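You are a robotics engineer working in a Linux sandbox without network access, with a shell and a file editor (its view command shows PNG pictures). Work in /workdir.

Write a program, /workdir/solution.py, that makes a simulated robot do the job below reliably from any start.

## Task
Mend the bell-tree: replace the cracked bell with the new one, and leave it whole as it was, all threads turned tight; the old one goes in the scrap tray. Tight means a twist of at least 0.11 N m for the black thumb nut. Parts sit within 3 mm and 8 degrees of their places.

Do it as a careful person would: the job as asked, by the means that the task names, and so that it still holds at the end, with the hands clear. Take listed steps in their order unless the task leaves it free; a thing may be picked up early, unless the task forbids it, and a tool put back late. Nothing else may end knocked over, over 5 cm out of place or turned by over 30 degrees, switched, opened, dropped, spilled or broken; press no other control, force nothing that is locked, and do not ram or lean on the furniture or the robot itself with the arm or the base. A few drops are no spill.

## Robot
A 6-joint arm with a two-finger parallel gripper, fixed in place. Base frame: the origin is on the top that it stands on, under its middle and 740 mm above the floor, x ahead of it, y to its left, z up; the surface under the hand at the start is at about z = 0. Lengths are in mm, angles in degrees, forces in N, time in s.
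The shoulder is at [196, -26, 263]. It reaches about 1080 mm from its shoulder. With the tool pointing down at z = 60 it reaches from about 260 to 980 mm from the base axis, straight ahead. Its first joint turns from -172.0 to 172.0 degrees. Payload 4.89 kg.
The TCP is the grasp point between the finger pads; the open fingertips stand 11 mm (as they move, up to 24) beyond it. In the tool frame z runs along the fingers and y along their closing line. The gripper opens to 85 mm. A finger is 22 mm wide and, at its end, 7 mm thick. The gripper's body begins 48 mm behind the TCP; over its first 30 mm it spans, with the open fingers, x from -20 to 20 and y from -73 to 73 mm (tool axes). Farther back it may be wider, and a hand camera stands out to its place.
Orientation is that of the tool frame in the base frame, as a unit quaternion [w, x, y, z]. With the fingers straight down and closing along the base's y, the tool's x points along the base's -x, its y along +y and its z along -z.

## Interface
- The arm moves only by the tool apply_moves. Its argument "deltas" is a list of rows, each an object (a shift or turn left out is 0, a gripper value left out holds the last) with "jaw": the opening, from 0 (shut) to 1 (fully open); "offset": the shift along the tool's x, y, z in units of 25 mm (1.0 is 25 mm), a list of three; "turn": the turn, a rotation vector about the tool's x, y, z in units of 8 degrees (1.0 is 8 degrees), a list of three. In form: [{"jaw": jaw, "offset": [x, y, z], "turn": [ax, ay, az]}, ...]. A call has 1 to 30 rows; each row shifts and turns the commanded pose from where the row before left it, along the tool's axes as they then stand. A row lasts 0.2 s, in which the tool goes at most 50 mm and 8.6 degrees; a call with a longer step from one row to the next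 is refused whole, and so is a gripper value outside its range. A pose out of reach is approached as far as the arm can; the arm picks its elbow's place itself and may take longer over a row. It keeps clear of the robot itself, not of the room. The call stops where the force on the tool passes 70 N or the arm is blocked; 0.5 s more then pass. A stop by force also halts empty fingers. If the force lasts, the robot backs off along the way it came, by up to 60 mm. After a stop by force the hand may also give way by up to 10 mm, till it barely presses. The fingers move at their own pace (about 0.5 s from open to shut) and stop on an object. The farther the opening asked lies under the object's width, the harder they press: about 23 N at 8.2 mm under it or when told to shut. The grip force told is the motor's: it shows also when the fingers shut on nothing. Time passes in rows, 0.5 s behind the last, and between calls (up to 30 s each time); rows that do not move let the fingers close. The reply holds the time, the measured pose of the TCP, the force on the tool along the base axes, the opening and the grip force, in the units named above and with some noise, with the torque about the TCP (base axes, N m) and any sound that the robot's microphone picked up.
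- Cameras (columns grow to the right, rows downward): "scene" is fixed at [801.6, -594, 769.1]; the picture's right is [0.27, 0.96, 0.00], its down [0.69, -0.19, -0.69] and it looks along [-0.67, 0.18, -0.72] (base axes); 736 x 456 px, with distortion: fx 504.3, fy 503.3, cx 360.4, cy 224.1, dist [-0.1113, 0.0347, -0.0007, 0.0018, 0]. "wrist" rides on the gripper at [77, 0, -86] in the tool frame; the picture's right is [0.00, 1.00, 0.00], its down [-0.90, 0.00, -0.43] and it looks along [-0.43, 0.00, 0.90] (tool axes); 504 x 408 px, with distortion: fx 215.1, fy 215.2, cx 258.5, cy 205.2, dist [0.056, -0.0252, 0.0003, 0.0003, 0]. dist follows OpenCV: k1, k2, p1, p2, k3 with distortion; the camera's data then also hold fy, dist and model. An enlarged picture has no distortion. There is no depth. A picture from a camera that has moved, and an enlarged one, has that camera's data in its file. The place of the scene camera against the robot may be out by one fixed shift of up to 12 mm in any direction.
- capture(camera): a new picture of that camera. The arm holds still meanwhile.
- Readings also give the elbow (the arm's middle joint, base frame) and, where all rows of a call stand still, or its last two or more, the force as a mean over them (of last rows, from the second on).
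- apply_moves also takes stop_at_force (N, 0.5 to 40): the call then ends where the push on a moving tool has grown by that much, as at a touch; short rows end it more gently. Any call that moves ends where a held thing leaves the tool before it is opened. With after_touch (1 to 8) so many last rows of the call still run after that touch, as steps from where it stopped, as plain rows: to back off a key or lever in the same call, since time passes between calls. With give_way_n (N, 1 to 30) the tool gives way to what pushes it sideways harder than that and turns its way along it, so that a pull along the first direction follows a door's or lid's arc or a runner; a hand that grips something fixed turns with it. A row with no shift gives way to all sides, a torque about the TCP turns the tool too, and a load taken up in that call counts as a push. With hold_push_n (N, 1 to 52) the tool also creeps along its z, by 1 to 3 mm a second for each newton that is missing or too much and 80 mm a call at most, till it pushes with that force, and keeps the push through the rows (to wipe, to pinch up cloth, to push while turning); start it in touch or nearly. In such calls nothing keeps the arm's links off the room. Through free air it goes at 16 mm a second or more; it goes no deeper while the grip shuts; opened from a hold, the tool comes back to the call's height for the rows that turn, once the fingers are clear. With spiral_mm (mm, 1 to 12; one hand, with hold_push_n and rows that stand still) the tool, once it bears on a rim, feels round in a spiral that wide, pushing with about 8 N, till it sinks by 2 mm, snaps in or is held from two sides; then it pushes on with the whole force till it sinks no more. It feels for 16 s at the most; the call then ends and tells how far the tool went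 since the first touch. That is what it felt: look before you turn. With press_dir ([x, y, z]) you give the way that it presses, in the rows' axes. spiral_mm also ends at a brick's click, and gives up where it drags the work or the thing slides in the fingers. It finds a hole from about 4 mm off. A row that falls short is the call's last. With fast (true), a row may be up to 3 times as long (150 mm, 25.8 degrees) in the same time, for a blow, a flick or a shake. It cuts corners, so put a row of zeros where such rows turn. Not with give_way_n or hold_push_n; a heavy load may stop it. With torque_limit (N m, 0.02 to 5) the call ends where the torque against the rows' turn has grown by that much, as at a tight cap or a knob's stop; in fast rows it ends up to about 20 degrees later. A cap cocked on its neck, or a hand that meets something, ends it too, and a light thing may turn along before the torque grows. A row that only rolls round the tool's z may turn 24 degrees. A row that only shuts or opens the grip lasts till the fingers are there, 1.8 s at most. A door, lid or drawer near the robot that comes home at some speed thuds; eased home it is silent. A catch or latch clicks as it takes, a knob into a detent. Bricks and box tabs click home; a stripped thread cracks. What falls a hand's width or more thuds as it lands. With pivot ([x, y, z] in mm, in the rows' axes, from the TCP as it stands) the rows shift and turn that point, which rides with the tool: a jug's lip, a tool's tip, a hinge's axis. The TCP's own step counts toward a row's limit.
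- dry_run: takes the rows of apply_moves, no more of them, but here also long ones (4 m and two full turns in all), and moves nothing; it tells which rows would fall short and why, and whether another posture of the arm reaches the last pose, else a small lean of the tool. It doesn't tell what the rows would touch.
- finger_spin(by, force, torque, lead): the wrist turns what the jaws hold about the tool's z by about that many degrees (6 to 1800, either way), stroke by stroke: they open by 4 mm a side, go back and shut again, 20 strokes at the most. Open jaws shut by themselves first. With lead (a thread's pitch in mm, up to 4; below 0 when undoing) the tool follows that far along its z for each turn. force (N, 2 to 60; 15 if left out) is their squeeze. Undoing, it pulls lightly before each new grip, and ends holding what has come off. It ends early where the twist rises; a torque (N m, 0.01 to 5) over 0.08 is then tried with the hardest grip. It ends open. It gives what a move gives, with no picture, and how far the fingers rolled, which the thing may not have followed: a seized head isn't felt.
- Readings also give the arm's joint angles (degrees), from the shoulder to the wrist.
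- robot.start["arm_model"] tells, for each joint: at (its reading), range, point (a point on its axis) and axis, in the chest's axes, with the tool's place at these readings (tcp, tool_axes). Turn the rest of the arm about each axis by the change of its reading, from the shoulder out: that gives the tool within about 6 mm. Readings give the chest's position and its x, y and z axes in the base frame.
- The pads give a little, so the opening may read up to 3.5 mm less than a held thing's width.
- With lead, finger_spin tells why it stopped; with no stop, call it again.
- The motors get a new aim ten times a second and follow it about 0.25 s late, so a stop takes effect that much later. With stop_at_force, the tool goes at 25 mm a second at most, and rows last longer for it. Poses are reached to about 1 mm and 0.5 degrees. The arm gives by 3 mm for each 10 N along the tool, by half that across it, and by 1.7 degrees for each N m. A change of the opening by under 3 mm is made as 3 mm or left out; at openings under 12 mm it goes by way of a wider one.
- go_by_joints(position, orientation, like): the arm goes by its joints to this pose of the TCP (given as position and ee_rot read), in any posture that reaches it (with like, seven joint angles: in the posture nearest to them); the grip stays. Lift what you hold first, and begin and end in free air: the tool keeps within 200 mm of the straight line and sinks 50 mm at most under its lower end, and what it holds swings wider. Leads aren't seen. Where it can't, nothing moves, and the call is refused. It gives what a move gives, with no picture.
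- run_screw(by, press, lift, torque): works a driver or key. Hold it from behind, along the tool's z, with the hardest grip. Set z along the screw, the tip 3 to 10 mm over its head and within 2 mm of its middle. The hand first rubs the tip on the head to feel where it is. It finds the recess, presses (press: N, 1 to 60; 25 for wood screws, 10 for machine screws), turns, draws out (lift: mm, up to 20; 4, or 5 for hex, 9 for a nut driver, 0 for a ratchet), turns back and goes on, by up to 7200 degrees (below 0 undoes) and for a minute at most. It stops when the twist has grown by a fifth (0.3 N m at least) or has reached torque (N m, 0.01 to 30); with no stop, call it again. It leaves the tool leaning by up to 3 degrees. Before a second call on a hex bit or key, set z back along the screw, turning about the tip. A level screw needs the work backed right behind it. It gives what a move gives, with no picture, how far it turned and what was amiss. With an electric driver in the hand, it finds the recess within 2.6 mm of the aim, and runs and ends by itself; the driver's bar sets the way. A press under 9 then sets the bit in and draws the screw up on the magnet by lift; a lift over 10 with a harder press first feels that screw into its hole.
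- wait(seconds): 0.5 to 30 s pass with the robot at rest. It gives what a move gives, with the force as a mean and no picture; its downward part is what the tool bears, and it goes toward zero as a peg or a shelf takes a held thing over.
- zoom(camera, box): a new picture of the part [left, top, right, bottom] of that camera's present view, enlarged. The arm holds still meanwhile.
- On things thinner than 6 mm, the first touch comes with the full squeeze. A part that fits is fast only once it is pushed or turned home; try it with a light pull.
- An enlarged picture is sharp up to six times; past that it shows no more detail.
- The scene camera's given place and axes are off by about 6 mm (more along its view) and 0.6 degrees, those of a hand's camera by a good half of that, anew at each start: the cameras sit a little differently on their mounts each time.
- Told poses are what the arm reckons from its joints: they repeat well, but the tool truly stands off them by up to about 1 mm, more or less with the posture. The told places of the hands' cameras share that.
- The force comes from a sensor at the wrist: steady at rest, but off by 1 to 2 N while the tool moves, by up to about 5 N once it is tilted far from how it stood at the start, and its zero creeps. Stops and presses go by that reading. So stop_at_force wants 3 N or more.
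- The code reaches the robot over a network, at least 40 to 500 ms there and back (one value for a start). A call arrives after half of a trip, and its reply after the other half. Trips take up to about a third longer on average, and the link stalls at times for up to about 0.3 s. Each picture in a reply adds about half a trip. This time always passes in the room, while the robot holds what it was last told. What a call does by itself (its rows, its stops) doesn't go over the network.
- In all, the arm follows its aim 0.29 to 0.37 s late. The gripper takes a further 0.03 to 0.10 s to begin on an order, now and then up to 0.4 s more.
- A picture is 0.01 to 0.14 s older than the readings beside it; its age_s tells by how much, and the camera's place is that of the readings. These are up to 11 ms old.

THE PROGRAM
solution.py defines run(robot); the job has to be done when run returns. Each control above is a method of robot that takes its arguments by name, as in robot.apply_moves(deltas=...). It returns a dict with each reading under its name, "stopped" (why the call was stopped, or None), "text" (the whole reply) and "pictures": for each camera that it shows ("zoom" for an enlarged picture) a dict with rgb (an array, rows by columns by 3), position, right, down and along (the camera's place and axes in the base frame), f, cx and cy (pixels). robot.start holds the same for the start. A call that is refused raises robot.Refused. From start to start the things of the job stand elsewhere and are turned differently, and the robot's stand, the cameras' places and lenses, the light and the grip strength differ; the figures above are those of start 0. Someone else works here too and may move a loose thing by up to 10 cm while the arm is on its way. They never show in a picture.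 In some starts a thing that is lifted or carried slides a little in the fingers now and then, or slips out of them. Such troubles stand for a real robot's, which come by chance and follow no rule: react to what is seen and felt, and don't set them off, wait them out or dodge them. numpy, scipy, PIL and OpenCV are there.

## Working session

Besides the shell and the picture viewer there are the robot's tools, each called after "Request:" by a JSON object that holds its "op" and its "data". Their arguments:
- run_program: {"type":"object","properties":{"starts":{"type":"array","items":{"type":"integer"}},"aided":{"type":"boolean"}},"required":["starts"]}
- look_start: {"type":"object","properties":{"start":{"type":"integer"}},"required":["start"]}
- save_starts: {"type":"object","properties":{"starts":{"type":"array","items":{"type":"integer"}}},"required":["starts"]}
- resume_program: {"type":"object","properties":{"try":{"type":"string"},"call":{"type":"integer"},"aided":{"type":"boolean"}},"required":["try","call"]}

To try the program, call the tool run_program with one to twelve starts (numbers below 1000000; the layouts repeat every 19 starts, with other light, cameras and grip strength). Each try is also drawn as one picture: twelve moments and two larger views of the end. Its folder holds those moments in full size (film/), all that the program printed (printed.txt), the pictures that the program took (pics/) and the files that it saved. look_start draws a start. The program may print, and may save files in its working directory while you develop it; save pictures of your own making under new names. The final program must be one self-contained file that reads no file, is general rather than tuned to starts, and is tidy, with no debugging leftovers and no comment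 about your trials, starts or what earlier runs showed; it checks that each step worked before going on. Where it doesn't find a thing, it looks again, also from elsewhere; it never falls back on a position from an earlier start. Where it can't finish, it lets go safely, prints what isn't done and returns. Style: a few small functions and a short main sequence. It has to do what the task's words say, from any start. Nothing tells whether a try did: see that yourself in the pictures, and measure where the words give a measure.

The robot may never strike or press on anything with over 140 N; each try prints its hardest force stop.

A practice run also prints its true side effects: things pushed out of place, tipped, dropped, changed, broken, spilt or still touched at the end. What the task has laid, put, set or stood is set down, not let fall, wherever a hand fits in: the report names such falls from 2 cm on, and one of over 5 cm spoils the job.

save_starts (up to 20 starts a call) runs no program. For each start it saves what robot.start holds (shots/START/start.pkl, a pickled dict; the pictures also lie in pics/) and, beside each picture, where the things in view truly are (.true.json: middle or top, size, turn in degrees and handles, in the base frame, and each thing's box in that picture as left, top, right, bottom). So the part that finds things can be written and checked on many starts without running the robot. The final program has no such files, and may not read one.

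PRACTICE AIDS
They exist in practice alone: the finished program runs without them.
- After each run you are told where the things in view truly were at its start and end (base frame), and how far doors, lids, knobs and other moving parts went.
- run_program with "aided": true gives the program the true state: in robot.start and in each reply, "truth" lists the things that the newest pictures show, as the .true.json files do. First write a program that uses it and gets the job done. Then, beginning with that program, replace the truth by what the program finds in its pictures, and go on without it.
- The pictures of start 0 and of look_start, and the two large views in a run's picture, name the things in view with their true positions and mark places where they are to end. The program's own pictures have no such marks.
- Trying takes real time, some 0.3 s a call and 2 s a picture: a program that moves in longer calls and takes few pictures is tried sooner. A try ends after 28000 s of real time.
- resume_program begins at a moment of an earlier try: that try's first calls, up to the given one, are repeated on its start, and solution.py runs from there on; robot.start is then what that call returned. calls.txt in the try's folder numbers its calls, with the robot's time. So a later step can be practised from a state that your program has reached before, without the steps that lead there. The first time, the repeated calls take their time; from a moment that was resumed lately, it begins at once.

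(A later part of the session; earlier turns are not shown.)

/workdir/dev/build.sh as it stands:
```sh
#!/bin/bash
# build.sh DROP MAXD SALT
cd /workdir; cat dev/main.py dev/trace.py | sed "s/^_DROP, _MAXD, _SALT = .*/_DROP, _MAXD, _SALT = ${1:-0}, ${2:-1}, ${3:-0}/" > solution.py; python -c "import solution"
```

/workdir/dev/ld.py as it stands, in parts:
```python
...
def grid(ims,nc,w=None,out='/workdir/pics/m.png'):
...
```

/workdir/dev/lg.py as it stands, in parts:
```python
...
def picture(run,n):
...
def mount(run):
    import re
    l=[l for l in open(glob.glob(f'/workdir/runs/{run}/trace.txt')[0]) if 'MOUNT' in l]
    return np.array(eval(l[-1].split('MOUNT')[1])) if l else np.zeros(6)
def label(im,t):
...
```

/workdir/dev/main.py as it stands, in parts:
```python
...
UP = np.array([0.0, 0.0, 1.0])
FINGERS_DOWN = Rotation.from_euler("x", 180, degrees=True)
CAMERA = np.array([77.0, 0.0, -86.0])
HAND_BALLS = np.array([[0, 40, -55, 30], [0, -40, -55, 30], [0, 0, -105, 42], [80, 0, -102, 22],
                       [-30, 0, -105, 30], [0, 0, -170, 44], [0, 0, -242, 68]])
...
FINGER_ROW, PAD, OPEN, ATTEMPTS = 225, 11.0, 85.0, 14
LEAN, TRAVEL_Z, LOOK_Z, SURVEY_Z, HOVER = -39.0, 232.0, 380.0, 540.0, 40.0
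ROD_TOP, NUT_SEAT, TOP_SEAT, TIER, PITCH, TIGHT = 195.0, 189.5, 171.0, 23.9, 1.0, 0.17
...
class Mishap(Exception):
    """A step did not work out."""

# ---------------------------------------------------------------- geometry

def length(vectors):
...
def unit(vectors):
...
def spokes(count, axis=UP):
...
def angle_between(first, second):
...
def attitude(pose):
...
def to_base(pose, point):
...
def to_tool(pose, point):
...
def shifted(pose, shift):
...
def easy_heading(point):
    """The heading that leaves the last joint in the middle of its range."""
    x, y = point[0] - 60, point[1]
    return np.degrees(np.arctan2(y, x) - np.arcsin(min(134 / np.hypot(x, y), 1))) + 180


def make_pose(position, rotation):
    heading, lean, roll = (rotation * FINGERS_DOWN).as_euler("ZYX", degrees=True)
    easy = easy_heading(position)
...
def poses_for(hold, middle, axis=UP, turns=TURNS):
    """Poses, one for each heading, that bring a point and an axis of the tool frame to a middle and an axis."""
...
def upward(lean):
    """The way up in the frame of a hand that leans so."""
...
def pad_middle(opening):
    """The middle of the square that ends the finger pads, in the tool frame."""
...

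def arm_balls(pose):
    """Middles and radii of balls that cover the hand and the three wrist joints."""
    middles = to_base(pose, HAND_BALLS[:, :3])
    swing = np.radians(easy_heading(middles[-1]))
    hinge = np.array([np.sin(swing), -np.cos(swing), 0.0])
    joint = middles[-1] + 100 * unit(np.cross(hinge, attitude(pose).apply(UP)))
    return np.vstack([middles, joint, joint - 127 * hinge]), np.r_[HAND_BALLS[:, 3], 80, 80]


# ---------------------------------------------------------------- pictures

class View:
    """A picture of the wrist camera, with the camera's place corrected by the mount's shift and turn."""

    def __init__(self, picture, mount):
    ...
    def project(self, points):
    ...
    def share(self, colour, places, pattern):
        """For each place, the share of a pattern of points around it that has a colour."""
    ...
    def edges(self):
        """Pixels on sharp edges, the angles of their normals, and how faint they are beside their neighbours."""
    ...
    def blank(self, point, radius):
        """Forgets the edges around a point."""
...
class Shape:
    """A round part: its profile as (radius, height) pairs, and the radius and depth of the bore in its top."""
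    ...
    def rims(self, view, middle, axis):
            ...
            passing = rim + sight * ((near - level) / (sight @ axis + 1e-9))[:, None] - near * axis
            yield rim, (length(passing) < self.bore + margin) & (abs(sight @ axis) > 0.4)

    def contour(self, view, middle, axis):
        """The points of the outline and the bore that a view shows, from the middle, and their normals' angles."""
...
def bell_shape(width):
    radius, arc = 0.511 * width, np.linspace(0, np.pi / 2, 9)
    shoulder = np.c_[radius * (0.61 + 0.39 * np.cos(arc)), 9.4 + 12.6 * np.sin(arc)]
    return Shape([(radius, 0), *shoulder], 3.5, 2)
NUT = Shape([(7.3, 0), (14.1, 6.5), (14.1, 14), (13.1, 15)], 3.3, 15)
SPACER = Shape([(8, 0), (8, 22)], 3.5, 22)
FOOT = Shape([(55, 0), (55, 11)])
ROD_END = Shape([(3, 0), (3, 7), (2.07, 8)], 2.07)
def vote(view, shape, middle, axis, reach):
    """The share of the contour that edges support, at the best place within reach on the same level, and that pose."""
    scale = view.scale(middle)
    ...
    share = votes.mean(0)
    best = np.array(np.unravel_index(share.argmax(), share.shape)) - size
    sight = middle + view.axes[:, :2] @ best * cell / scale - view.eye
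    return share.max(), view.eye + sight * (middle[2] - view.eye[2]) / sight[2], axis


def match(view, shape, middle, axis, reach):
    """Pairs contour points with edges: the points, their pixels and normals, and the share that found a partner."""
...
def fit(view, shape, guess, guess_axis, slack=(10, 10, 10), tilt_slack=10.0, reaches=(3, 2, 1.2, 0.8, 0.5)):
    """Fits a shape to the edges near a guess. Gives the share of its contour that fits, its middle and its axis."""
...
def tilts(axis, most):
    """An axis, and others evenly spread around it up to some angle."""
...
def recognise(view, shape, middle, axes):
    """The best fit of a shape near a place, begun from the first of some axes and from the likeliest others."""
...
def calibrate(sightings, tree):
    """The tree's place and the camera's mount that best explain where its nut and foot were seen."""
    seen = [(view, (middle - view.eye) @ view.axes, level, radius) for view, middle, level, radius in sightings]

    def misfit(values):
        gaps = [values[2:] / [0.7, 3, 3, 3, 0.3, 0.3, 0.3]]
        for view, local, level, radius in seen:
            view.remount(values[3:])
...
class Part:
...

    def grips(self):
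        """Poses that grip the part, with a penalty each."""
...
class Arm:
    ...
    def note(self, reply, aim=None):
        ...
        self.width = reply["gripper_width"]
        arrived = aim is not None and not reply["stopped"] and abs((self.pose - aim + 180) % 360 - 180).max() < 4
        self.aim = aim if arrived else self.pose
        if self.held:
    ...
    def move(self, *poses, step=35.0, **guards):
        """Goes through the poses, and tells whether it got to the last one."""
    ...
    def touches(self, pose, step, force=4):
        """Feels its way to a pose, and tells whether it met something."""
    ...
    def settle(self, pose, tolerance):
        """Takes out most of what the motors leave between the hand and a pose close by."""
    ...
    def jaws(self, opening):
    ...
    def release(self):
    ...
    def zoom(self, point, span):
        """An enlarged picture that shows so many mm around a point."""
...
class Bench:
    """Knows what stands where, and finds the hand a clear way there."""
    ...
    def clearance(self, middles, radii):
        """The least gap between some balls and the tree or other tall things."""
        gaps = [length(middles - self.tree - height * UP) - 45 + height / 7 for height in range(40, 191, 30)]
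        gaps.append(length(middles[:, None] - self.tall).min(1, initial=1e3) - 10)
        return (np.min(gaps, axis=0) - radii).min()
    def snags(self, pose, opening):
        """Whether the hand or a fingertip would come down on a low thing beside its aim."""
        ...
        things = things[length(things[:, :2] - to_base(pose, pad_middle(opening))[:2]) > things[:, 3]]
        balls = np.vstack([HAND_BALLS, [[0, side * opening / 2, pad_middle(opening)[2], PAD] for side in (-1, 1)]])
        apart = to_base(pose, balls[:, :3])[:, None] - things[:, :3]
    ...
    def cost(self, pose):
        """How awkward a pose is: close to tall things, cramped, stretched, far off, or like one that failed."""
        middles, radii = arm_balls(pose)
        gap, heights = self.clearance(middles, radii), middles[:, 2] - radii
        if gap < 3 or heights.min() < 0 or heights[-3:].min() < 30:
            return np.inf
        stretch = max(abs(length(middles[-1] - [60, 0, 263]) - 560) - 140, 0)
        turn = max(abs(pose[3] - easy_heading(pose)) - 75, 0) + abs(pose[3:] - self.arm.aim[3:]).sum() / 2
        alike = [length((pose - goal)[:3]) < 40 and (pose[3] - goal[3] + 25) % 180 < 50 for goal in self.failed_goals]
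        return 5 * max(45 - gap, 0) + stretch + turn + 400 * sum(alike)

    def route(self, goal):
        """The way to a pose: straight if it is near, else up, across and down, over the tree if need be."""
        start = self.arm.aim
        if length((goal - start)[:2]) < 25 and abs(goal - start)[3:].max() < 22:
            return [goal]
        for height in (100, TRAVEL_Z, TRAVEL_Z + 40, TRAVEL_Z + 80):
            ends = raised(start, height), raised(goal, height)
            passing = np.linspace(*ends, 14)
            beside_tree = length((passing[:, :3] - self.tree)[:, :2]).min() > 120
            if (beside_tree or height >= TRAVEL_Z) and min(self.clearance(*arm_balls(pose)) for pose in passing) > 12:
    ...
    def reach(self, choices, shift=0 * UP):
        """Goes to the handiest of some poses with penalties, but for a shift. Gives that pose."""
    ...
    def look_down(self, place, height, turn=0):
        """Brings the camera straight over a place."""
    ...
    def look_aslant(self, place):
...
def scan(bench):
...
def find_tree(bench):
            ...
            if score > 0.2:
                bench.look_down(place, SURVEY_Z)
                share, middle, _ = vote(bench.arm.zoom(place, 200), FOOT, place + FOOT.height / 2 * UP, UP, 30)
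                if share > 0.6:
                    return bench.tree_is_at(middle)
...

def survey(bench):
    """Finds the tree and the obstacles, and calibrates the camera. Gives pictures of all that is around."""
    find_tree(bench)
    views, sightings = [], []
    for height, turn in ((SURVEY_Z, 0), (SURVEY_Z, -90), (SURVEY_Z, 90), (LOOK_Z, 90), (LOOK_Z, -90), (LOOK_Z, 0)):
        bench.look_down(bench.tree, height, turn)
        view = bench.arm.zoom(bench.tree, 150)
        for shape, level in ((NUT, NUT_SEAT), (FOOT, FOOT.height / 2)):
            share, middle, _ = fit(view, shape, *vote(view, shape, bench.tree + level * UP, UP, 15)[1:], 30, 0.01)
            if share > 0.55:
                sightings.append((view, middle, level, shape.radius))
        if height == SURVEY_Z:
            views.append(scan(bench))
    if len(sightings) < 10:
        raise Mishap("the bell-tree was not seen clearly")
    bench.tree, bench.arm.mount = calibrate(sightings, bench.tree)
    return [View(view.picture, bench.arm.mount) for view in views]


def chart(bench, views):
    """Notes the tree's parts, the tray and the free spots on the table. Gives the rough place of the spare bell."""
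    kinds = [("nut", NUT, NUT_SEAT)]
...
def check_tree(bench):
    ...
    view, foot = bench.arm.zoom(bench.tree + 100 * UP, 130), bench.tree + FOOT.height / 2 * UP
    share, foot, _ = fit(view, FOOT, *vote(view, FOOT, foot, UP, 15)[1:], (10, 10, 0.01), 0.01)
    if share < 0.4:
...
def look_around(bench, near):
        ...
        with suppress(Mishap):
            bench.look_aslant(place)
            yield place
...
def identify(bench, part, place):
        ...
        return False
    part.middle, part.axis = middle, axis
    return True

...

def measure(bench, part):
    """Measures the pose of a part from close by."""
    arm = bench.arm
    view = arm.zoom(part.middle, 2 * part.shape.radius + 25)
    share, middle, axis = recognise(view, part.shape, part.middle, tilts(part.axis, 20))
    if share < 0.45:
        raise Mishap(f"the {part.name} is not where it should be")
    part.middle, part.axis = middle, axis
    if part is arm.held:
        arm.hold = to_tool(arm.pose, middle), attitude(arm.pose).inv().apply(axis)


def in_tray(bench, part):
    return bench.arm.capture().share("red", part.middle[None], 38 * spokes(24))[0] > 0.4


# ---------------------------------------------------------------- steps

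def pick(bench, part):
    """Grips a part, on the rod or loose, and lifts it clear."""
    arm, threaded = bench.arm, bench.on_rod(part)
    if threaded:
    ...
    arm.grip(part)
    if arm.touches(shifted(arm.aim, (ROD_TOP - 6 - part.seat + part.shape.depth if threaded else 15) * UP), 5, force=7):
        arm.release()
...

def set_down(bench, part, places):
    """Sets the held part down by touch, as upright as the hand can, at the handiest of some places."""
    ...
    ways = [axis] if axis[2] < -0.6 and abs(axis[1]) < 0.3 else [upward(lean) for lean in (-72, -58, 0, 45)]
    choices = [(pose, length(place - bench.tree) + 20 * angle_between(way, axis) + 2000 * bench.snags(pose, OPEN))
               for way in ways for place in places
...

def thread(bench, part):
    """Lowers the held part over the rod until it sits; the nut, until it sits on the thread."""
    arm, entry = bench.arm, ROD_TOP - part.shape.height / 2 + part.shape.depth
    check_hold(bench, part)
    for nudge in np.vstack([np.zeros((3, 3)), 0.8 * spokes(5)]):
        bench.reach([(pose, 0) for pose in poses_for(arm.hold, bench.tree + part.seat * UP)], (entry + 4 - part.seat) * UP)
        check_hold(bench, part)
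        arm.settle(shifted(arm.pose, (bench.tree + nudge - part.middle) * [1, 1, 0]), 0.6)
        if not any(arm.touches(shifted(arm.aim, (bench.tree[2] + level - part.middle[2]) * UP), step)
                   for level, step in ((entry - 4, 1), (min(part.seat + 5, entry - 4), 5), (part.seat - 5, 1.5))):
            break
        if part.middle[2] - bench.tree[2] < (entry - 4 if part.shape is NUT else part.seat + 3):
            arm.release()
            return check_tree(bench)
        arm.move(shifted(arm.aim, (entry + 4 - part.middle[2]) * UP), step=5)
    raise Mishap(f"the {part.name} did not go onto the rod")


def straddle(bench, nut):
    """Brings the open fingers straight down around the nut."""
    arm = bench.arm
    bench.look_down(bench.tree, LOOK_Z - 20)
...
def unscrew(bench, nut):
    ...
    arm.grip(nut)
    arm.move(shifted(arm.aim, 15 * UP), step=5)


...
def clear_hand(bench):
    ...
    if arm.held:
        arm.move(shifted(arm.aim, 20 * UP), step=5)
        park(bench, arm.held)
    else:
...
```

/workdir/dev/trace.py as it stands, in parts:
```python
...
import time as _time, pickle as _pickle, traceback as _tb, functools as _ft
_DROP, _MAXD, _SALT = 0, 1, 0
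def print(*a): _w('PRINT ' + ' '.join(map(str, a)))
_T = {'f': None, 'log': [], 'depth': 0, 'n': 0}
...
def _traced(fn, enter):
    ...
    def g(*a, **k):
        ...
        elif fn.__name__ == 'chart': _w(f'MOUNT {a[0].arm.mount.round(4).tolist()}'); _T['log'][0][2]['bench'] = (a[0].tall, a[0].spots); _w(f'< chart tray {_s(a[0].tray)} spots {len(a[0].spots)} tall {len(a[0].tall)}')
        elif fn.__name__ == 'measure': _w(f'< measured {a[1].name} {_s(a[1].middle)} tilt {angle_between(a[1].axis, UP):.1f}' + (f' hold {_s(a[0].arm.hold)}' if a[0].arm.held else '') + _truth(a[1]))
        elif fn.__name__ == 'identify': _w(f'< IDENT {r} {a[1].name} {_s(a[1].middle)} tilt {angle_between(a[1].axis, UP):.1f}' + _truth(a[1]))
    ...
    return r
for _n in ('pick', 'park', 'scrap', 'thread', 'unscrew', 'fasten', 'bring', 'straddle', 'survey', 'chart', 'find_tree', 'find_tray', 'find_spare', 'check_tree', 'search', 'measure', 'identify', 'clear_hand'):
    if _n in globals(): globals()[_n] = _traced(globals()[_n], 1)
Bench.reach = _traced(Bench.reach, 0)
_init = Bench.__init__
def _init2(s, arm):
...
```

View /workdir/pics/m.png

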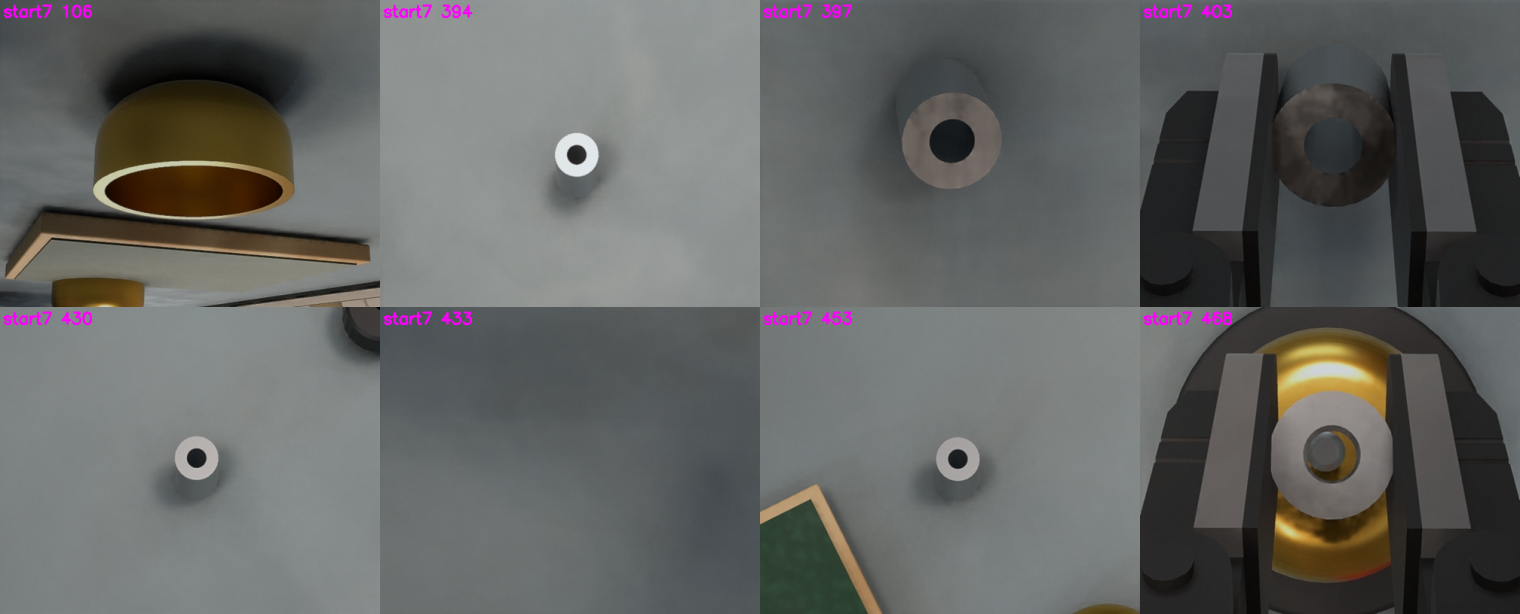

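```bash
cd /workdir && cat > dev/ov.py <<'E'
from lg import *
from main import *
def V(run,n): return View(picture(run,n),mount(run))
def draw(view,shape=None,middle=None,axis=None,t=''):
    im=view.rgb.copy(); e=view.edges[0]; im[e[:,1],e[:,0]]=(0,255,0)
    if shape is not None:
        for p in view.project(middle+shape.contour(view,middle,axis)[0]): cv2.circle(im,tuple(p.round().astype(int).tolist()),2,(255,0,0),-1)
    return label(im,t)
E
cd dev && python - <<'E'
from ov import *
ims=[]
v=V('014_start7',106); sh=bell_shape(44.8); r=recognise(v,sh,np.array([489.5,-153.2,11]),tilts(-UP,20)); ims.append(draw(v,sh,*r[1:],r[0]))
for n,m in ((397,[613,-490.5,11.5]),(468,[582.2,-297.9,209])):
    v=V('014_start7',n); r=recognise(v,SPACER,np.array(m),tilts(UP,20)); ims.append(draw(v,SPACER,*r[1:],round(r[0],2)))
grid(ims,3)
E
```

```text
(no output)
```

View /workdir/pics/m.png

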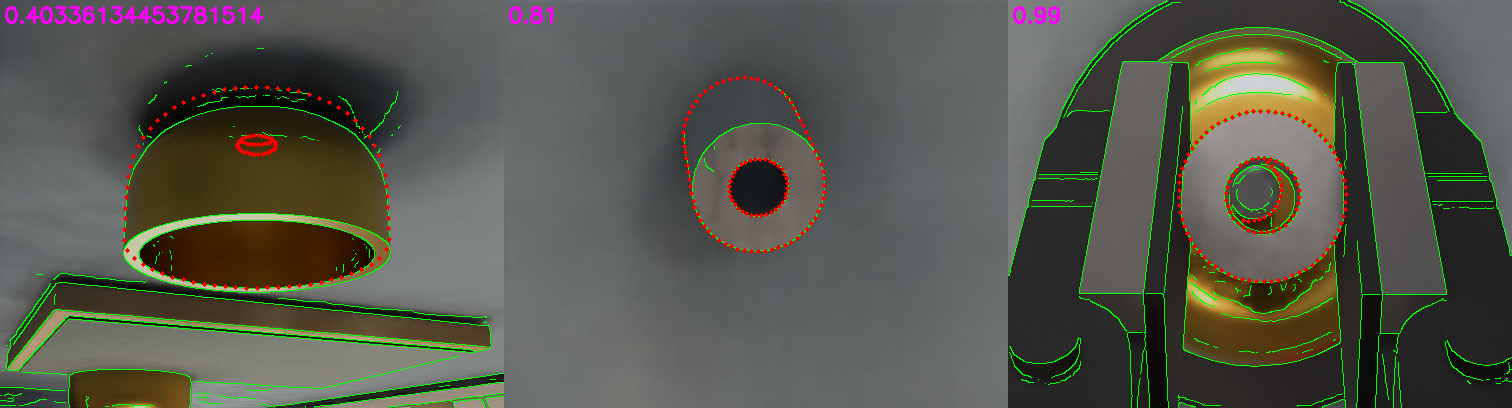

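```bash
cd /workdir && python - <<'E'
s=open('dev/main.py').read()
a="(abs(sight @ axis) > 0.4)"
assert a in s
s=s.replace(a,"(abs(sight @ axis) > 0.7)")
open('dev/main.py','w').write(s)
E
cd dev && cat > meas.py <<'E'
import re,glob
from ov import *
vec=lambda s: np.array([float(x) for x in s.replace(',',' ').split()])
def shape_of(name): return NUT if name=='nut' else SPACER if 'spacer' in name else bell_shape({'bell 1':44.8,'bell 2':49.9}.get(name,54.6))
def records(run):
    n=None
    for l in open(f'/workdir/runs/{run}/trace.txt'):
        m=re.match(r'\s*#(\d+) zoom',l)
        if m: n=int(m[1])
        m=re.match(r'\s*< (measured|IDENT True|IDENT False) ([a-z ]+\d?) \[([^\]]*)\] tilt ([\d.]+)(?: hold \(\[([^\]]*)\],\[([^\]]*)\]\))?(?: TRUE \[([^\]]*)\] (\d+))?',l)
        if m: yield dict(n=n,kind=m[1],name=m[2].strip(),middle=vec(m[3]),tilt=float(m[4]),hold=m[5] and (vec(m[5]),vec(m[6])),true=vec(m[7]) if m[7] else None,ttilt=m[8] and int(m[8]))
def pose_at(run,n):
    r=[r for _,_,r in log(run)[:n] if 'position' in r][-1]
    return make_pose(np.array(r['position']),Rotation.from_quat(np.roll(r['ee_rot'],-1)))
E
python - <<'E'
from meas import *
run='014_start7'
R=[r for r in records(run) if r['name']=='bell 1' and r['ttilt']==180 and r['kind']=='measured']
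S=[(V(run,106),np.array([490,-154,11.]))]+[(V(run,r['n']),r['true']) for r in R]
print([(r['n'],r['middle']-r['true']) for r in R])
def mk(p):
    rad=0.511*44.8*p[0]; arc=np.linspace(0,np.pi/2,9)
    return Shape([(rad,0),*np.c_[rad*(p[1]+(p[2]-p[1])*np.cos(arc)),p[3]+(22-p[3])*np.sin(arc)]],3.5,2)
out=[]
for a in (0.2,0.3,0.4,0.5):
  for b in (0.94,0.97,1.0):
    for h in (5,7,9,11):
        res=[fit(v,mk((1,a,b,h)),m,-UP,(1,1,1),1) for v,m in S[:3]]
        out.append((np.mean([match(v,mk((1,a,b,h)),r[1],r[2],0.25)[3] for (v,m),r in zip(S,res)]),a,b,h,[(r[1]-m).round(1).tolist() for (v,m),r in zip(S,res)]))
for o in sorted(out)[-6:]: print(o)
E
```

```text
[(129, array([-0.47,  0.54,  0.85])), (169, array([ 0.08, -0.18,  0.68])), (172, array([ 0.06, -0.07,  0.83])), (209, array([ 0.26, -0.23,  0.75])), (212, array([ 0.29, -0.21,  0.85]))]
(np.float64(0.8425925925925926), 0.4, 1.0, 7, [[0.1, 0.9, -0.2], [-0.4, 1.2, -0.0], [0.5, -0.1, -0.5]])
(np.float64(0.8657407407407408), 0.5, 1.0, 7, [[-0.2, 0.7, 0.0], [-0.4, 0.8, 0.3], [0.1, -0.1, -0.1]])
(np.float64(0.875), 0.4, 1.0, 11, [[-0.6, 0.6, -0.1], [-0.4, 0.5, 0.2], [-0.2, -0.1, -0.2]])
(np.float64(0.9120370370370371), 0.4, 1.0, 9, [[-0.3, 0.8, -0.2], [-0.4, 0.9, 0.1], [0.1, -0.1, -0.3]])
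(np.float64(0.9212962962962963), 0.5, 1.0, 9, [[-0.5, 0.7, 0.2], [-0.4, 0.6, 0.3], [-0.1, -0.1, 0.1]])
(np.float64(0.9722222222222223), 0.5, 1.0, 11, [[-0.6, 0.6, 0.5], [-0.5, 0.1, 0.3], [-0.3, -0.1, 0.3]])
```

```bash
cd /workdir/dev && python - <<'E'
from meas import *
run='014_start7'
R=[r for r in records(run) if r['name']=='bell 1' and r['ttilt']==180 and r['kind']=='measured']
S=[(V(run,106),np.array([490,-154,11.]))]+[(V(run,r['n']),r['true']) for r in R[::2]]
def mk(a,h):
    rad=0.511*44.8; arc=np.linspace(0,np.pi/2,9)
    return Shape([(rad,0),*np.c_[rad*(a+(1-a)*np.cos(arc)),h+(22-h)*np.sin(arc)]],3.5,2)
for a,h in ((0.61,9.4),(0.55,9.4),(0.55,10.5),(0.5,10),(0.5,11),(0.5,12)):
    res=[fit(v,mk(a,h),m,-UP) for v,m in S]
    print(a,h,[(round(match(v,mk(a,h),r[1],r[2],0.25)[3],2),round(angle_between(r[2],-UP),1)) for (v,m),r in zip(S,res)].__repr__().replace('np.float64',''))
print(pose_at(run,106),pose_at(run,129), [ (S[i][0].eye, S[i][0].picture['f'],S[i][0].picture.get('age_s')) for i in (0,1)])
r=fit(S[0][0],mk(.55,10),S[0][1],-UP); r2=fit(S[1][0],mk(.55,10),S[1][1],-UP)
grid([draw(S[0][0],mk(.55,10),*r[1:],r[0]),draw(S[1][0],mk(.55,10),*r2[1:],r2[0])],2)
E
```

```text
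0.61 9.4 [((0.93), (3.0)), ((1.0), (1.5)), ((0.94), (3.0)), ((0.96), (2.9))]
0.55 9.4 [((0.94), (2.3)), ((1.0), (0.8)), ((0.9), (2.4)), ((0.94), (2.1))]
0.55 10.5 [((0.94), (2.4)), ((1.0), (0.7)), ((0.9), (2.4)), ((0.92), (2.1))]
0.5 10 [((0.92), (1.9)), ((1.0), (0.1)), ((0.93), (1.8)), ((0.9), (1.5))]
0.5 11 [((0.9), (2.0)), ((1.0), (0.2)), ((0.82), (1.9)), ((0.88), (1.6))]
0.5 12 [((0.82), (2.2)), ((0.92), (0.5)), ((0.79), (2.1)), ((0.81), (1.9))]
[ 497.   -150.4    63.7    23.2    50.07   -0.25] [ 490.8  -145.8    64.6    83.5    50.06    0.46] [(array([ 606.92, -101.85,   61.08]), 762.8, 0.021), (array([504.56, -26.3 ,  61.38]), 768.2, 0.046)]
```

```bash
cd /workdir/dev && python - <<'E'
from meas import *
run='014_start7'
v=V(run,106); sh=bell_shape(44.8); m=np.array([489.5,-153.2,11])
r=recognise(v,sh,m,tilts(-UP,20)); r2=fit(v,sh,np.array([490,-154,11.]),-UP); print(r,r2,vote(v,sh,m,-UP,15))
grid([draw(v,sh,*r[1:],r[0]),draw(v,sh,*r2[1:],r2[0])],2)
E
```

```text
(np.float64(0.9861111111111112), array([ 489.78, -153.16,   11.94]), array([ 0.05,  0.02, -1.  ])) (np.float64(1.0), array([ 489.86, -153.13,   11.98]), array([ 0.05,  0.01, -1.  ])) (np.float64(1.0), array([ 489.5, -153.2,   11. ]), array([-0., -0., -1.]))
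```

View /workdir/pics/m.png

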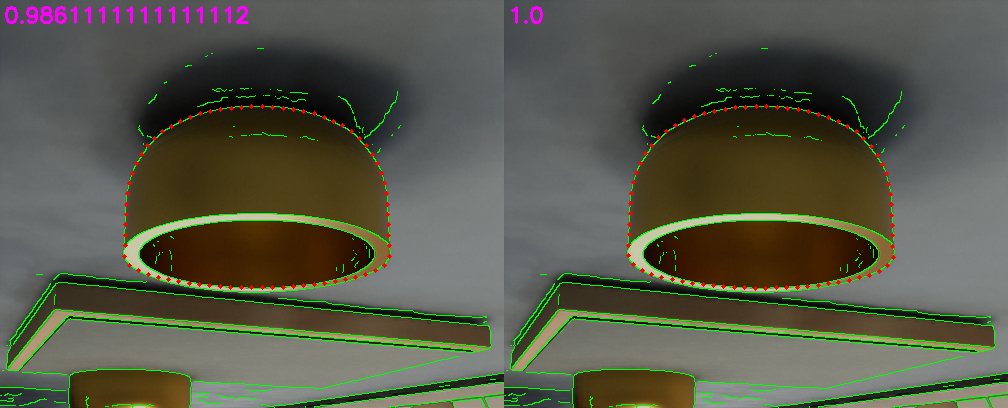

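```bash
cd /workdir/dev && python - <<'E'
from meas import *
for run in ('012_start11','012_start6','012_start8','014_start0','014_start1','014_start7','014_start9'):
    first=None; line=[]
    for r in records(run):
        if not r['hold']: first=None; continue
        if r['middle'][2]<100: first=r; continue
        if first is None or first['name']!=r['name']: continue
        p=pose_at(run,r['n']); v=V(run,r['n']); sh=shape_of(r['name'])
        m,a=to_base(p,first['hold'][0]),attitude(p).apply(first['hold'][1])
        f=fit(v,sh,m,a,1,0.3,(0.5,0.3))
        line.append(f"{r['name'][:2]}{r['name'][-1]} d{length(r['hold'][0]-first['hold'][0]):.1f}/{angle_between(unit(r['hold'][1]),unit(first['hold'][1])):.1f} y{np.degrees(first['hold'][1][1]):.1f} s{match(v,sh,m,a,0.3)[3]:.2f}")
    print(run[4:],' | '.join(line))
E
```

```text
start11 nel d0.4/0.3 y-0.3 s0.95 | sp2 d0.4/0.2 y-0.5 s0.95 | be2 d0.5/0.3 y0.5 s0.72 | sp1 d0.6/1.8 y0.1 s0.39 | sp1 d0.7/0.9 y0.1 s0.75 | sp1 d0.7/4.8 y0.1 s0.59 | sp1 d1.1/4.6 y0.1 s0.65 | be1 d0.6/0.4 y0.1 s0.60 | nut d1.0/0.1 y-0.2 s0.85 | nut d0.8/0.0 y-0.2 s0.79
start6 nel d0.4/0.2 y-0.2 s0.97 | sp2 d0.4/0.2 y-0.1 s0.72 | be2 d0.5/0.2 y-0.8 s0.89 | sp1 d0.4/0.7 y-0.3 s0.62 | be1 d0.9/0.5 y0.3 s0.96 | nut d4.2/4.8 y0.2 s0.60
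start8 nel d0.4/0.2 y-0.4 s0.73 | sp2 d1.0/1.5 y-0.2 s0.34 | be2 d0.5/0.5 y0.2 s0.80 | sp1 d0.5/0.3 y-0.2 s0.69 | be1 d0.9/0.4 y0.3 s0.61 | nut d0.5/0.2 y-1.0 s0.67
start0 nel d0.5/0.5 y-0.6 s0.69 | sp2 d1.1/0.6 y-1.4 s0.68 | be2 d0.7/0.8 y-0.3 s0.85 | sp1 d9.8/3.1 y-0.5 s0.17 | be1 d0.0/0.5 y-0.6 s0.99 | nut d0.6/2.7 y-0.7 s0.84
start1 nel d0.7/0.5 y0.2 s0.44 | sp2 d1.1/4.0 y0.2 s0.73 | be2 d0.5/0.7 y0.4 s0.69 | sp1 d1.0/4.3 y0.5 s0.91 | be1 d0.6/0.2 y0.0 s0.82 | nut d0.6/2.0 y-1.8 s0.50
start7 nel d4.7/0.6 y0.1 s0.28 | sp2 d1.2/4.1 y-0.1 s0.49 | be2 d0.4/0.1 y0.1 s0.88 | sp1 d0.2/0.4 y0.2 s0.87 | be1 d0.7/0.3 y0.2 s0.91 | nut d0.3/0.5 y0.2 s0.75
start9 nel d0.5/0.0 y-0.9 s0.97 | sp2 d0.4/0.2 y-0.0 s0.76 | be2 d0.4/0.3 y0.0 s0.73 | sp1 d0.2/0.6 y-0.5 s0.81 | be1 d0.7/0.2 y-0.1 s0.44 | nut d0.8/0.1 y-1.7 s0.42
```

```bash
cd /workdir && (grep -E -B3 'measured spacer 1.*hold' runs/014_start0/trace.txt; grep -E -B3 'measured new.*hold' runs/014_start7/trace.txt; grep -E -B6 'measured nut.*hold' runs/012_start6/trace.txt) | grep -E 'zoom|measured' | sed -E 's/ +/ /g' | tr '\n' ' ' | sed 's/#/\n#/g' | cut -c1-170; echo; grep -h 'thread' -A60 runs/014_start7/trace.txt | grep -E '^ *#' | sed -n 1,16p | sed -E 's/ +/ /g; s/hardest.*stops so far: 1//' | cut -c1-120
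```

```text
 
#380 zoom  < measured spacer 1 [118.27 -560.91 26.91] tilt 1.1 hold ([-2.64 -0.45 16.48],[0.627 -0.009 -0.779]) TRUE [119, -562, 26] 1  
#383 zoom  < measured spacer 1 [228.84 -491.67 200.26] tilt 3.1 hold ([-9.66 0.09 23.23],[0.593 -0.042 -0.804]) TRUE [229, -492, 200] 7  
#413 zoom  < measured spacer 1 [228.65 -490.23 210.25] tilt 0.7 hold ([-2.83 -0.63 16.78],[0.620 -0.008 -0.785]) TRUE [229, -491, 210] 0  
#416 zoom  < measured spacer 1 [228.47 -490.67 210.77] tilt 2.4 hold ([-2.58 -1.04 17.40],[0.619 0.038 -0.785]) TRUE [229, -492, 211] 0  
#350 zoom  < measured new bell [260.14 -190.91 38.39] tilt 0.2 hold ([-1.87 -0.07 12.31],[0.619 0.002 -0.785]) TRUE [261, -191, 38] 0  
#353 zoom  < measured new bell [581.86 -299.13 185.09] tilt 0.8 hold ([-5.60 -0.32 15.09],[0.611 -0.002 -0.792]) TRUE [582, -299, 185] 1  
#291 zoom  < measured nut [433.28 -403.56 18.12] tilt 1.1 hold ([-7.99 -0.18 23.87],[0.644 0.003 -0.765])  
#294 zoom  < measured nut [304.40 -493.99 210.74] tilt 5.0 hold ([-6.17 -0.96 20.18],[0.642 0.087 -0.762]) 

 #60 finger t260 p[582.2,-298.2,220.5] F[0.0,-0.4,-0.5] w28.5 fingers rolled: -150.0 ; strokes: 2 ; stopped: it has come
 #61 apply_ t261 p[582.2,-298.2,220.5] F[-0.3,-0.4,-0.6] w28.5 
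 #62 apply_ t262 p[582.5,-297.9,235.9] F[-0.4,-0.1,-0.9] w28.5 
 #64 apply_ t266 p[603.1,-138.2,64.7] F[-0.1,-0.4,0.1] w28.5 
 #65 apply_ t268 p[602.8,-137.9,33.5] F[-0.4,-0.2,-0.2] w28.5 G 
 #66 apply_ t270 p[602.5,-138.0,27.6] F[-0.2,-0.4,0.6] w28.5 G stopped in row 6: TOUCH
 #67 apply_ t272 p[602.5,-138.0,27.5] F[-0.3,-0.2,0.4] w44.4 
 #68 apply_ t273 p[602.3,-137.6,67.9] F[0.0,-0.5,-0.1] w44.4 
 #69 apply_ t275 p[602.3,-137.7,67.8] F[0.2,-0.2,0.0] w85.1 
 #70 zoom
 #71 capture
 #73 apply_ t279 p[587.2,-293.7,224.7] F[0.0,2.2,-1.3] w85.1 
 #74 zoom
 #75 zoom
 #76 apply_ t281 p[587.1,-293.7,224.4] F[-0.1,2.0,-1.1] w59.2 
 #77 apply_ t283 p[587.8,-293.9,184.5] F[-0.3,2.6,-0.4] w59.2 G 
```

```bash
cd /workdir && python - <<'E'
s=open('dev/main.py').read()
def rep(a,b):
    global s
    assert s.count(a)==1,(a,s.count(a)); s=s.replace(a,b)
rep("np.c_[radius * (0.61 + 0.39 * np.cos(arc)), 9.4 + 12.6 * np.sin(arc)]","np.c_[radius - 11 + 11 * np.cos(arc), 9.4 + 12.6 * np.sin(arc)]")
rep('''    best = np.array(np.unravel_index(share.argmax(), share.shape)) - size
    sight = middle + view.axes[:, :2] @ best * cell / scale - view.eye
    return share.max(), view.eye + sight * (middle[2] - view.eye[2]) / sight[2], axis
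''','''    shift = np.array(np.unravel_index(share.argmax(), share.shape)) - size
    return share.max(), middle + view.axes[:, :2] @ shift * cell / scale, axis
''')
rep("at the best place within reach on the same level, and that pose","at the best place within reach across the view, and that pose")
rep("*vote(view, FOOT, foot, UP, 15)[1:], (10, 10, 0.01), 0.01)","*vote(view, FOOT, foot, UP, 15)[1:], 10, 0.01)")
open('dev/main.py','w').write(s)
E
cd dev; python - <<'E'
from meas import *
for run in ('012_start11','012_start6','012_start8','014_start0','014_start1','014_start7','014_start9'):
    first=None; line=[]
    for r in records(run):
        if not r['hold']: first=None; continue
        if r['middle'][2]<100: first=r; continue
        if first is None or first['name']!=r['name']: continue
        p=pose_at(run,r['n']); v=V(run,r['n']); sh=shape_of(r['name'])
        T=open(f'/workdir/runs/{run}/trace.txt').read().split(f"#{r['n']} zoom")[0]
        tree=vec(re.findall(r'< tree \[([^\]]*)\]',T)[-1])
        v.blank(tree+ROD_TOP*UP,3.4)
        m,a=to_base(p,first['hold'][0]),attitude(p).apply(unit(first['hold'][1]))
        o=[]
        for slack in (10,1.5):
            f=fit(v,sh,*vote(v,sh,m,a,15)[1:],10,slack); o.append(f'{length((f[1]-m)[:2]):.1f},{f[1][2]-m[2]:.0f}/{angle_between(f[2],a):.1f}')
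        if 'bell' not in r['name'] or f[0]<0.8: line.append(f"{r['name'][:2]}{r['name'][-1]} {' '.join(o)} s{f[0]:.2f}")
    print(run[4:],' | '.join(line))
E
```

```text
start11 sp2 0.2,-0/0.2 0.1,-0/0.1 s0.90 | sp1 0.5,-0/5.1 0.4,0/0.0 s0.81 | sp1 0.3,0/1.4 0.2,0/0.1 s0.81 | sp1 0.7,0/4.9 0.3,0/0.0 s0.79 | sp1 0.8,0/5.1 0.3,0/0.0 s0.84 | nut 0.1,-1/0.4 0.1,-1/0.1 s0.85 | nut 0.2,-1/0.4 0.2,-1/0.1 s0.83
start6 sp2 0.4,-0/0.2 0.4,-0/0.1 s0.96 | sp1 0.3,0/0.2 0.3,0/0.1 s0.91 | nut 0.7,4/1.9 0.8,4/0.7 s0.74
start8 sp2 0.7,0/0.1 0.7,0/0.1 s0.95 | sp1 0.4,0/0.3 0.4,0/0.2 s0.96 | nut 0.4,-0/1.2 0.3,-0/0.3 s0.79
start0 sp2 0.3,1/0.4 0.3,0/0.2 s0.91 | sp1 1.2,-10/2.9 1.7,-10/0.1 s0.69 | nut 0.2,0/0.3 0.2,0/0.2 s0.89
start1 sp2 0.8,-0/2.9 0.3,-0/0.3 s0.91 | sp1 0.1,0/0.3 0.1,0/0.2 s0.89 | nut 0.3,-1/1.1 0.4,-1/0.1 s0.78
start7 sp2 0.5,-0/0.6 0.4,-0/0.6 s0.93 | sp1 0.3,0/0.1 0.3,0/0.1 s1.00 | nut 0.1,-0/0.4 0.1,-0/0.2 s0.76
start9 sp2 0.3,-0/0.1 0.3,-0/0.1 s0.87 | sp1 0.2,0/0.1 0.2,0/0.1 s0.87 | nut 0.7,-0/0.2 0.7,-0/0.1 s0.87
```

```bash
cd /workdir && cat > dev/ed.py <<'E'
class Ed:
    def __init__(s,p='/workdir/dev/main.py'): s.p=p; s.s=open(p).read()
    def rep(s,a,b):
        assert s.s.count(a)==1,(a,s.s.count(a)); s.s=s.s.replace(a,b)
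    def block(s,start,end,new):
        assert s.s.count(start)==1,(start,s.s.count(start))
        i=s.s.index(start); j=s.s.index(end,i+1); s.s=s.s[:i]+new+s.s[j:]
    def save(s): open(s.p,'w').write(s.s)
E
cd dev && python - <<'E'
from ed import Ed
e=Ed()
e.block('def arm_balls(pose):','# ------','''def arm_balls(pose):
    """Middles and radii of balls that cover the hand, the wrist joints and the forearm."""
    middles = to_base(pose, HAND_BALLS[:, :3])
    swing = np.radians(easy_heading(middles[-1]))
    hinge = np.array([np.sin(swing), -np.cos(swing), 0.0])
    joint = middles[-1] + 100 * unit(np.cross(hinge, attitude(pose).apply(UP)))
    wrist = joint - 127 * hinge
    span, back = length(SHOULDER - wrist), unit(SHOULDER - wrist)
    bend = np.arccos(np.clip((span ** 2 + FOREARM ** 2 - UPPER_ARM ** 2) / (2 * span * FOREARM), -1, 1))
    forearm = wrist + np.outer(np.arange(0, 261, 65), np.cos(bend) * back + np.sin(bend) * np.cross(hinge, back))
    return np.vstack([middles, joint, forearm]), np.r_[HAND_BALLS[:, 3], 72, 80, 66, 62, 62, 62]


''')
e.rep("CAMERA = np.array([77.0, 0.0, -86.0])","SHOULDER, UPPER_ARM, FOREARM = np.array([60.0, 0.0, 263.0]), 425.0, 392.0\nCAMERA = np.array([77.0, 0.0, -86.0])")
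e.rep("x, y = point[0] - 60, point[1]","x, y = point[:2] - SHOULDER[:2]")
e.rep("-39.0, 232.0, 380.0","-39.0, 240.0, 380.0")
e.rep("gaps.append(length(middles[:, None] - self.tall).min(1, initial=1e3) - 10)","gaps.append((length(middles[:, None] - self.tall) - self.tall[:, 2] / 4).min(1, initial=1e3))")
e.rep('"""The least gap between some balls and the tree or other tall things."""','"""The least gap between some balls and the tree or other tall things, whose tops may have gone unseen."""')
e.block("        balls = np.vstack([HAND_BALLS, [[0, side","    def route",'''        middles, radii = arm_balls(pose)
        tips = to_base(pose, pad_middle(opening) + np.outer([-0.5, 0.5], [0, opening, 0]))
        apart = np.vstack([middles, tips])[:, None] - things[:, :3]
        gaps = np.hypot((length(apart[..., :2]) - things[:, 3]).clip(0), apart[..., 2].clip(0))
        return (gaps.min(1) < np.r_[radii, PAD, PAD]).any()

    def cost(self, pose):
        """How awkward a pose is: close to tall things, cramped, stretched, far off, or like one that failed."""
        middles, radii = arm_balls(pose)
        gap = self.clearance(middles, radii)
        if gap < 3 or any(middles[:, 2] < radii + 16 * (radii > 60)):
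            return np.inf
        stretch = max(abs(length(middles[len(HAND_BALLS) - 1] - SHOULDER) - 560) - 140, 0)
        turn = max(abs(pose[3] - easy_heading(pose)) - 75, 0) + abs(pose[3:] - self.arm.aim[3:]).sum() / 2
        alike = [length((pose - goal)[:3]) < 40 and (pose[3] - goal[3] + 25) % 180 < 50 for goal in self.failed_goals]
        return 5 * max(45 - gap, 0) + stretch + turn + 400 * sum(alike)

''')
e.rep('''        arrived = aim is not None and not reply["stopped"] and abs((self.pose - aim + 180) % 360 - 180).max() < 4
''','''        hindered = reply["stopped"] or "leant on" in reply["text"]
        arrived = aim is not None and not hindered and abs((self.pose - aim + 180) % 360 - 180).max() < 4
''')
e.block("def survey(bench):","def chart(",'''def survey(bench):
    """Finds the tree and the obstacles, and calibrates the camera. Gives pictures of all that is around."""
    find_tree(bench)
    views, sightings = [], []
    for turn in (0, -90, 90):
        sightings += sight_tree(bench, SURVEY_Z, turn)
        views.append(scan(bench))
    neighbours = bench.tall[length((bench.tall - SHOULDER)[:, :2]) > 350]
    for turn in (90, -90) if len(neighbours) else ():
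        with suppress(Mishap):
            bench.look_down(np.median(neighbours, axis=0), SURVEY_Z, turn)
            scan(bench)
    for turn in (-90, 90, 0):
        sightings += sight_tree(bench, LOOK_Z, turn)
    if len(sightings) < 10:
        raise Mishap("the bell-tree was not seen clearly")
    bench.tree, bench.arm.mount = calibrate(sightings, bench.tree)
    return [View(view.picture, bench.arm.mount) for view in views]


''')
e.rep("def survey(bench):",'''def sight_tree(bench, height, turn):
    """Yields where the tree's nut and foot show from straight above."""
    bench.look_down(bench.tree, height, turn)
    view = bench.arm.zoom(bench.tree, 150)
    for shape, level in ((NUT, NUT_SEAT), (FOOT, FOOT.height / 2)):
        share, middle, _ = fit(view, shape, *vote(view, shape, bench.tree + level * UP, UP, 15)[1:], 30, 0.01)
        if share > 0.55:
            yield view, (middle - view.eye) @ view.axes, level, shape.radius


def survey(bench):''')
e.rep('''    seen = [(view, (middle - view.eye) @ view.axes, level, radius) for view, middle, level, radius in sightings]

''','')
e.rep("for view, local, level, radius in seen:","for view, local, level, radius in sightings:")
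e.rep('''    bench.look_down(place, SURVEY_Z)
    scan(bench)
    bench.look_aslant(place)''','''    bench.look_aslant(place)''')
e.rep('''    def grips(self):''','''    def lies_at(self, middle, axis):
        """Notes where the loose part was seen. Nearly level is level; of an upright spacer little but the top shows."""
        self.middle, self.axis = middle, axis
        for level, doubt in ((UP, 35 if self.shape is SPACER else 4), (-UP, 4), (unit(axis * [1, 1, 0] + 1e-9), 8)):
            if angle_between(axis, level) < doubt:
                self.middle, self.axis = middle + self.shape.height / 2 * (axis - level), level

    def grips(self):''')
e.rep('''    part.middle, part.axis = middle, axis
    return True''','''    part.lies_at(middle, axis)
    return True''')
e.block("def measure(bench, part):","def in_tray",'''def measure(bench, part):
    """Measures the pose of a loose part from close by."""
    view = bench.arm.zoom(part.middle, 2 * part.shape.radius + 25)
    share, middle, axis = recognise(view, part.shape, part.middle, tilts(part.axis, 20))
    if share < 0.45:
        raise Mishap(f"the {part.name} is not where it should be")
    part.lies_at(middle, axis)


def check_hold(bench, part):
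    """Measures how the held part sits in the fingers."""
    arm, view = bench.arm, bench.arm.zoom(part.middle, 2 * part.shape.radius + 25)
    view.blank(bench.tree + ROD_TOP * UP, ROD_END.radius + 0.4)
    share, middle, axis = fit(view, part.shape, *vote(view, part.shape, part.middle, part.axis, 15)[1:], 10, 1.5)
    if share > 0.45:
        arm.hold = to_tool(arm.pose, middle), attitude(arm.pose).inv().apply(axis)
    if share <= 0.45 or angle_between(arm.hold[1], upward(LEAN)) > 17:
        raise Mishap(f"the {part.name} needs another grip")


''')
e.block("    if arm.touches(shifted(arm.aim, (ROD_TOP - 6 - part.seat","def set_down",'''    lift(arm, ROD_TOP - 6 - part.seat + part.shape.depth if threaded else 15)


''')
e.rep("def pick(bench, part):",'''def lift(arm, height):
    """Lifts the held part, but lets it go rather than take anything along."""
    part = arm.held
    if arm.touches(shifted(arm.aim, height * UP), 5, force=8):
        arm.release()
        raise Mishap(f"the {part.name} caught on something")


def pick(bench, part):''')
e.rep("length(place - bench.tree) + 20 * angle_between(way, axis)","length(place - bench.tree) + 60 * angle_between(way, axis)")
e.block("def thread(bench, part):","def straddle",'''def thread(bench, part):
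    """Lowers the held part over the rod until it sits; the nut, until it sits on the thread."""
    arm, entry, clear = bench.arm, ROD_TOP - part.shape.height / 2 + part.shape.depth, ROD_TOP + 24
    check_hold(bench, part)
    bench.reach([(pose, 0) for pose in poses_for(arm.hold, bench.tree + part.seat * UP)], (clear - part.seat) * UP)
    for nudge in np.vstack([np.zeros((3, 3)), 0.7 * spokes(3)]):
        check_hold(bench, part)
        aim = bench.tree + nudge + (entry + 4) * UP
        if not arm.touches(min(poses_for(arm.hold, aim), key=lambda pose: abs(pose[3] - arm.pose[3])), 5):
            arm.settle(shifted(arm.pose, (aim - part.middle) * [1, 1, 0]), 0.6)
            if not any(arm.touches(shifted(arm.aim, (bench.tree[2] + level - part.middle[2]) * UP), step)
                       for level, step in ((entry - 4, 1), (min(part.seat + 5, entry - 4), 5), (part.seat - 5, 1.5))):
                break
        if part.middle[2] - bench.tree[2] < (entry - 4 if part.shape is NUT else part.seat + 3):
            arm.release()
            return check_tree(bench)
        lift(arm, entry + 12 - part.middle[2])
    raise Mishap(f"the {part.name} did not go onto the rod")


''')
e.rep("    arm.move(shifted(arm.aim, 15 * UP), step=5)\n","    lift(arm, 15)\n")
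e.rep("        arm.move(shifted(arm.aim, 20 * UP), step=5)\n","        lift(arm, 20)\n")
e.save()
t=Ed('/workdir/dev/trace.py')
t.rep("_DROP, _MAXD, _SALT = 0, 1, 0","_DROP, _MAXD, _SALT = 0, 1, 0\n_LAY = 0")
t.rep("elif fn.__name__ == 'measure':","elif fn.__name__ in ('measure', 'check_hold'):")
t.rep("'identify', 'clear_hand'","'identify', 'clear_hand', 'check_hold'")
t.rep("_init = Bench.__init__",'''_park, _laid = park, set()
def park(bench, part):
    arm, rng = bench.arm, bench.arm.robot.rng
    if part.name in _laid or part.shape is NUT or rng.random() >= _LAY * (1 if part.shape is SPACER else 0.4):
        _laid.add(part.name); return _park(bench, part)
    _laid.add(part.name); arm.robot.left = None
    r = rng.choice([66, 75, 110]) + (0 if part.shape is SPACER else 25)
    places = [p for p in bench.tree + r * spokes(24) if min(length((p - o.middle)[:2]) for o in bench.parts if o is not part) > 60 and length(p - bench.tray) > 100]
    pose = bench.reach([(q, rng.random() * 300 + 2000 * bench.snags(q, 20)) for p in places for q in poses_for((arm.hold[0], upward(45)), p + (part.shape.radius + 14) * UP)], 20 * UP)
    arm.touches(pose, 5); arm.held = None; arm.jaws(arm.width + 10); arm.jaws(arm.width)
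    raise Mishap(f'the {part.name} was LAID at {r}')
_init = Bench.__init__''')
t.save()
from main import *
print(arm_balls(np.array([641,-434,96,76,-57,-2.]))[0][-5:].round(), 'elbow 258 -323 456')
E
sed -i 's|" > solution.py|; s/^_LAY = .*/_LAY = ${4:-0}/" > solution.py|' build.sh; ./build.sh 0.25 1 1 1; grep -n '^_LAY\|^_DROP' ../solution.py
```

```text
[[ 439. -634.  300.]
 [ 409. -582.  326.]
 [ 378. -531.  352.]
 [ 347. -480.  378.]
 [ 317. -429.  403.]] elbow 258 -323 456
983:_DROP, _MAXD, _SALT = 0.25, 1, 1
984:_LAY = 1
```

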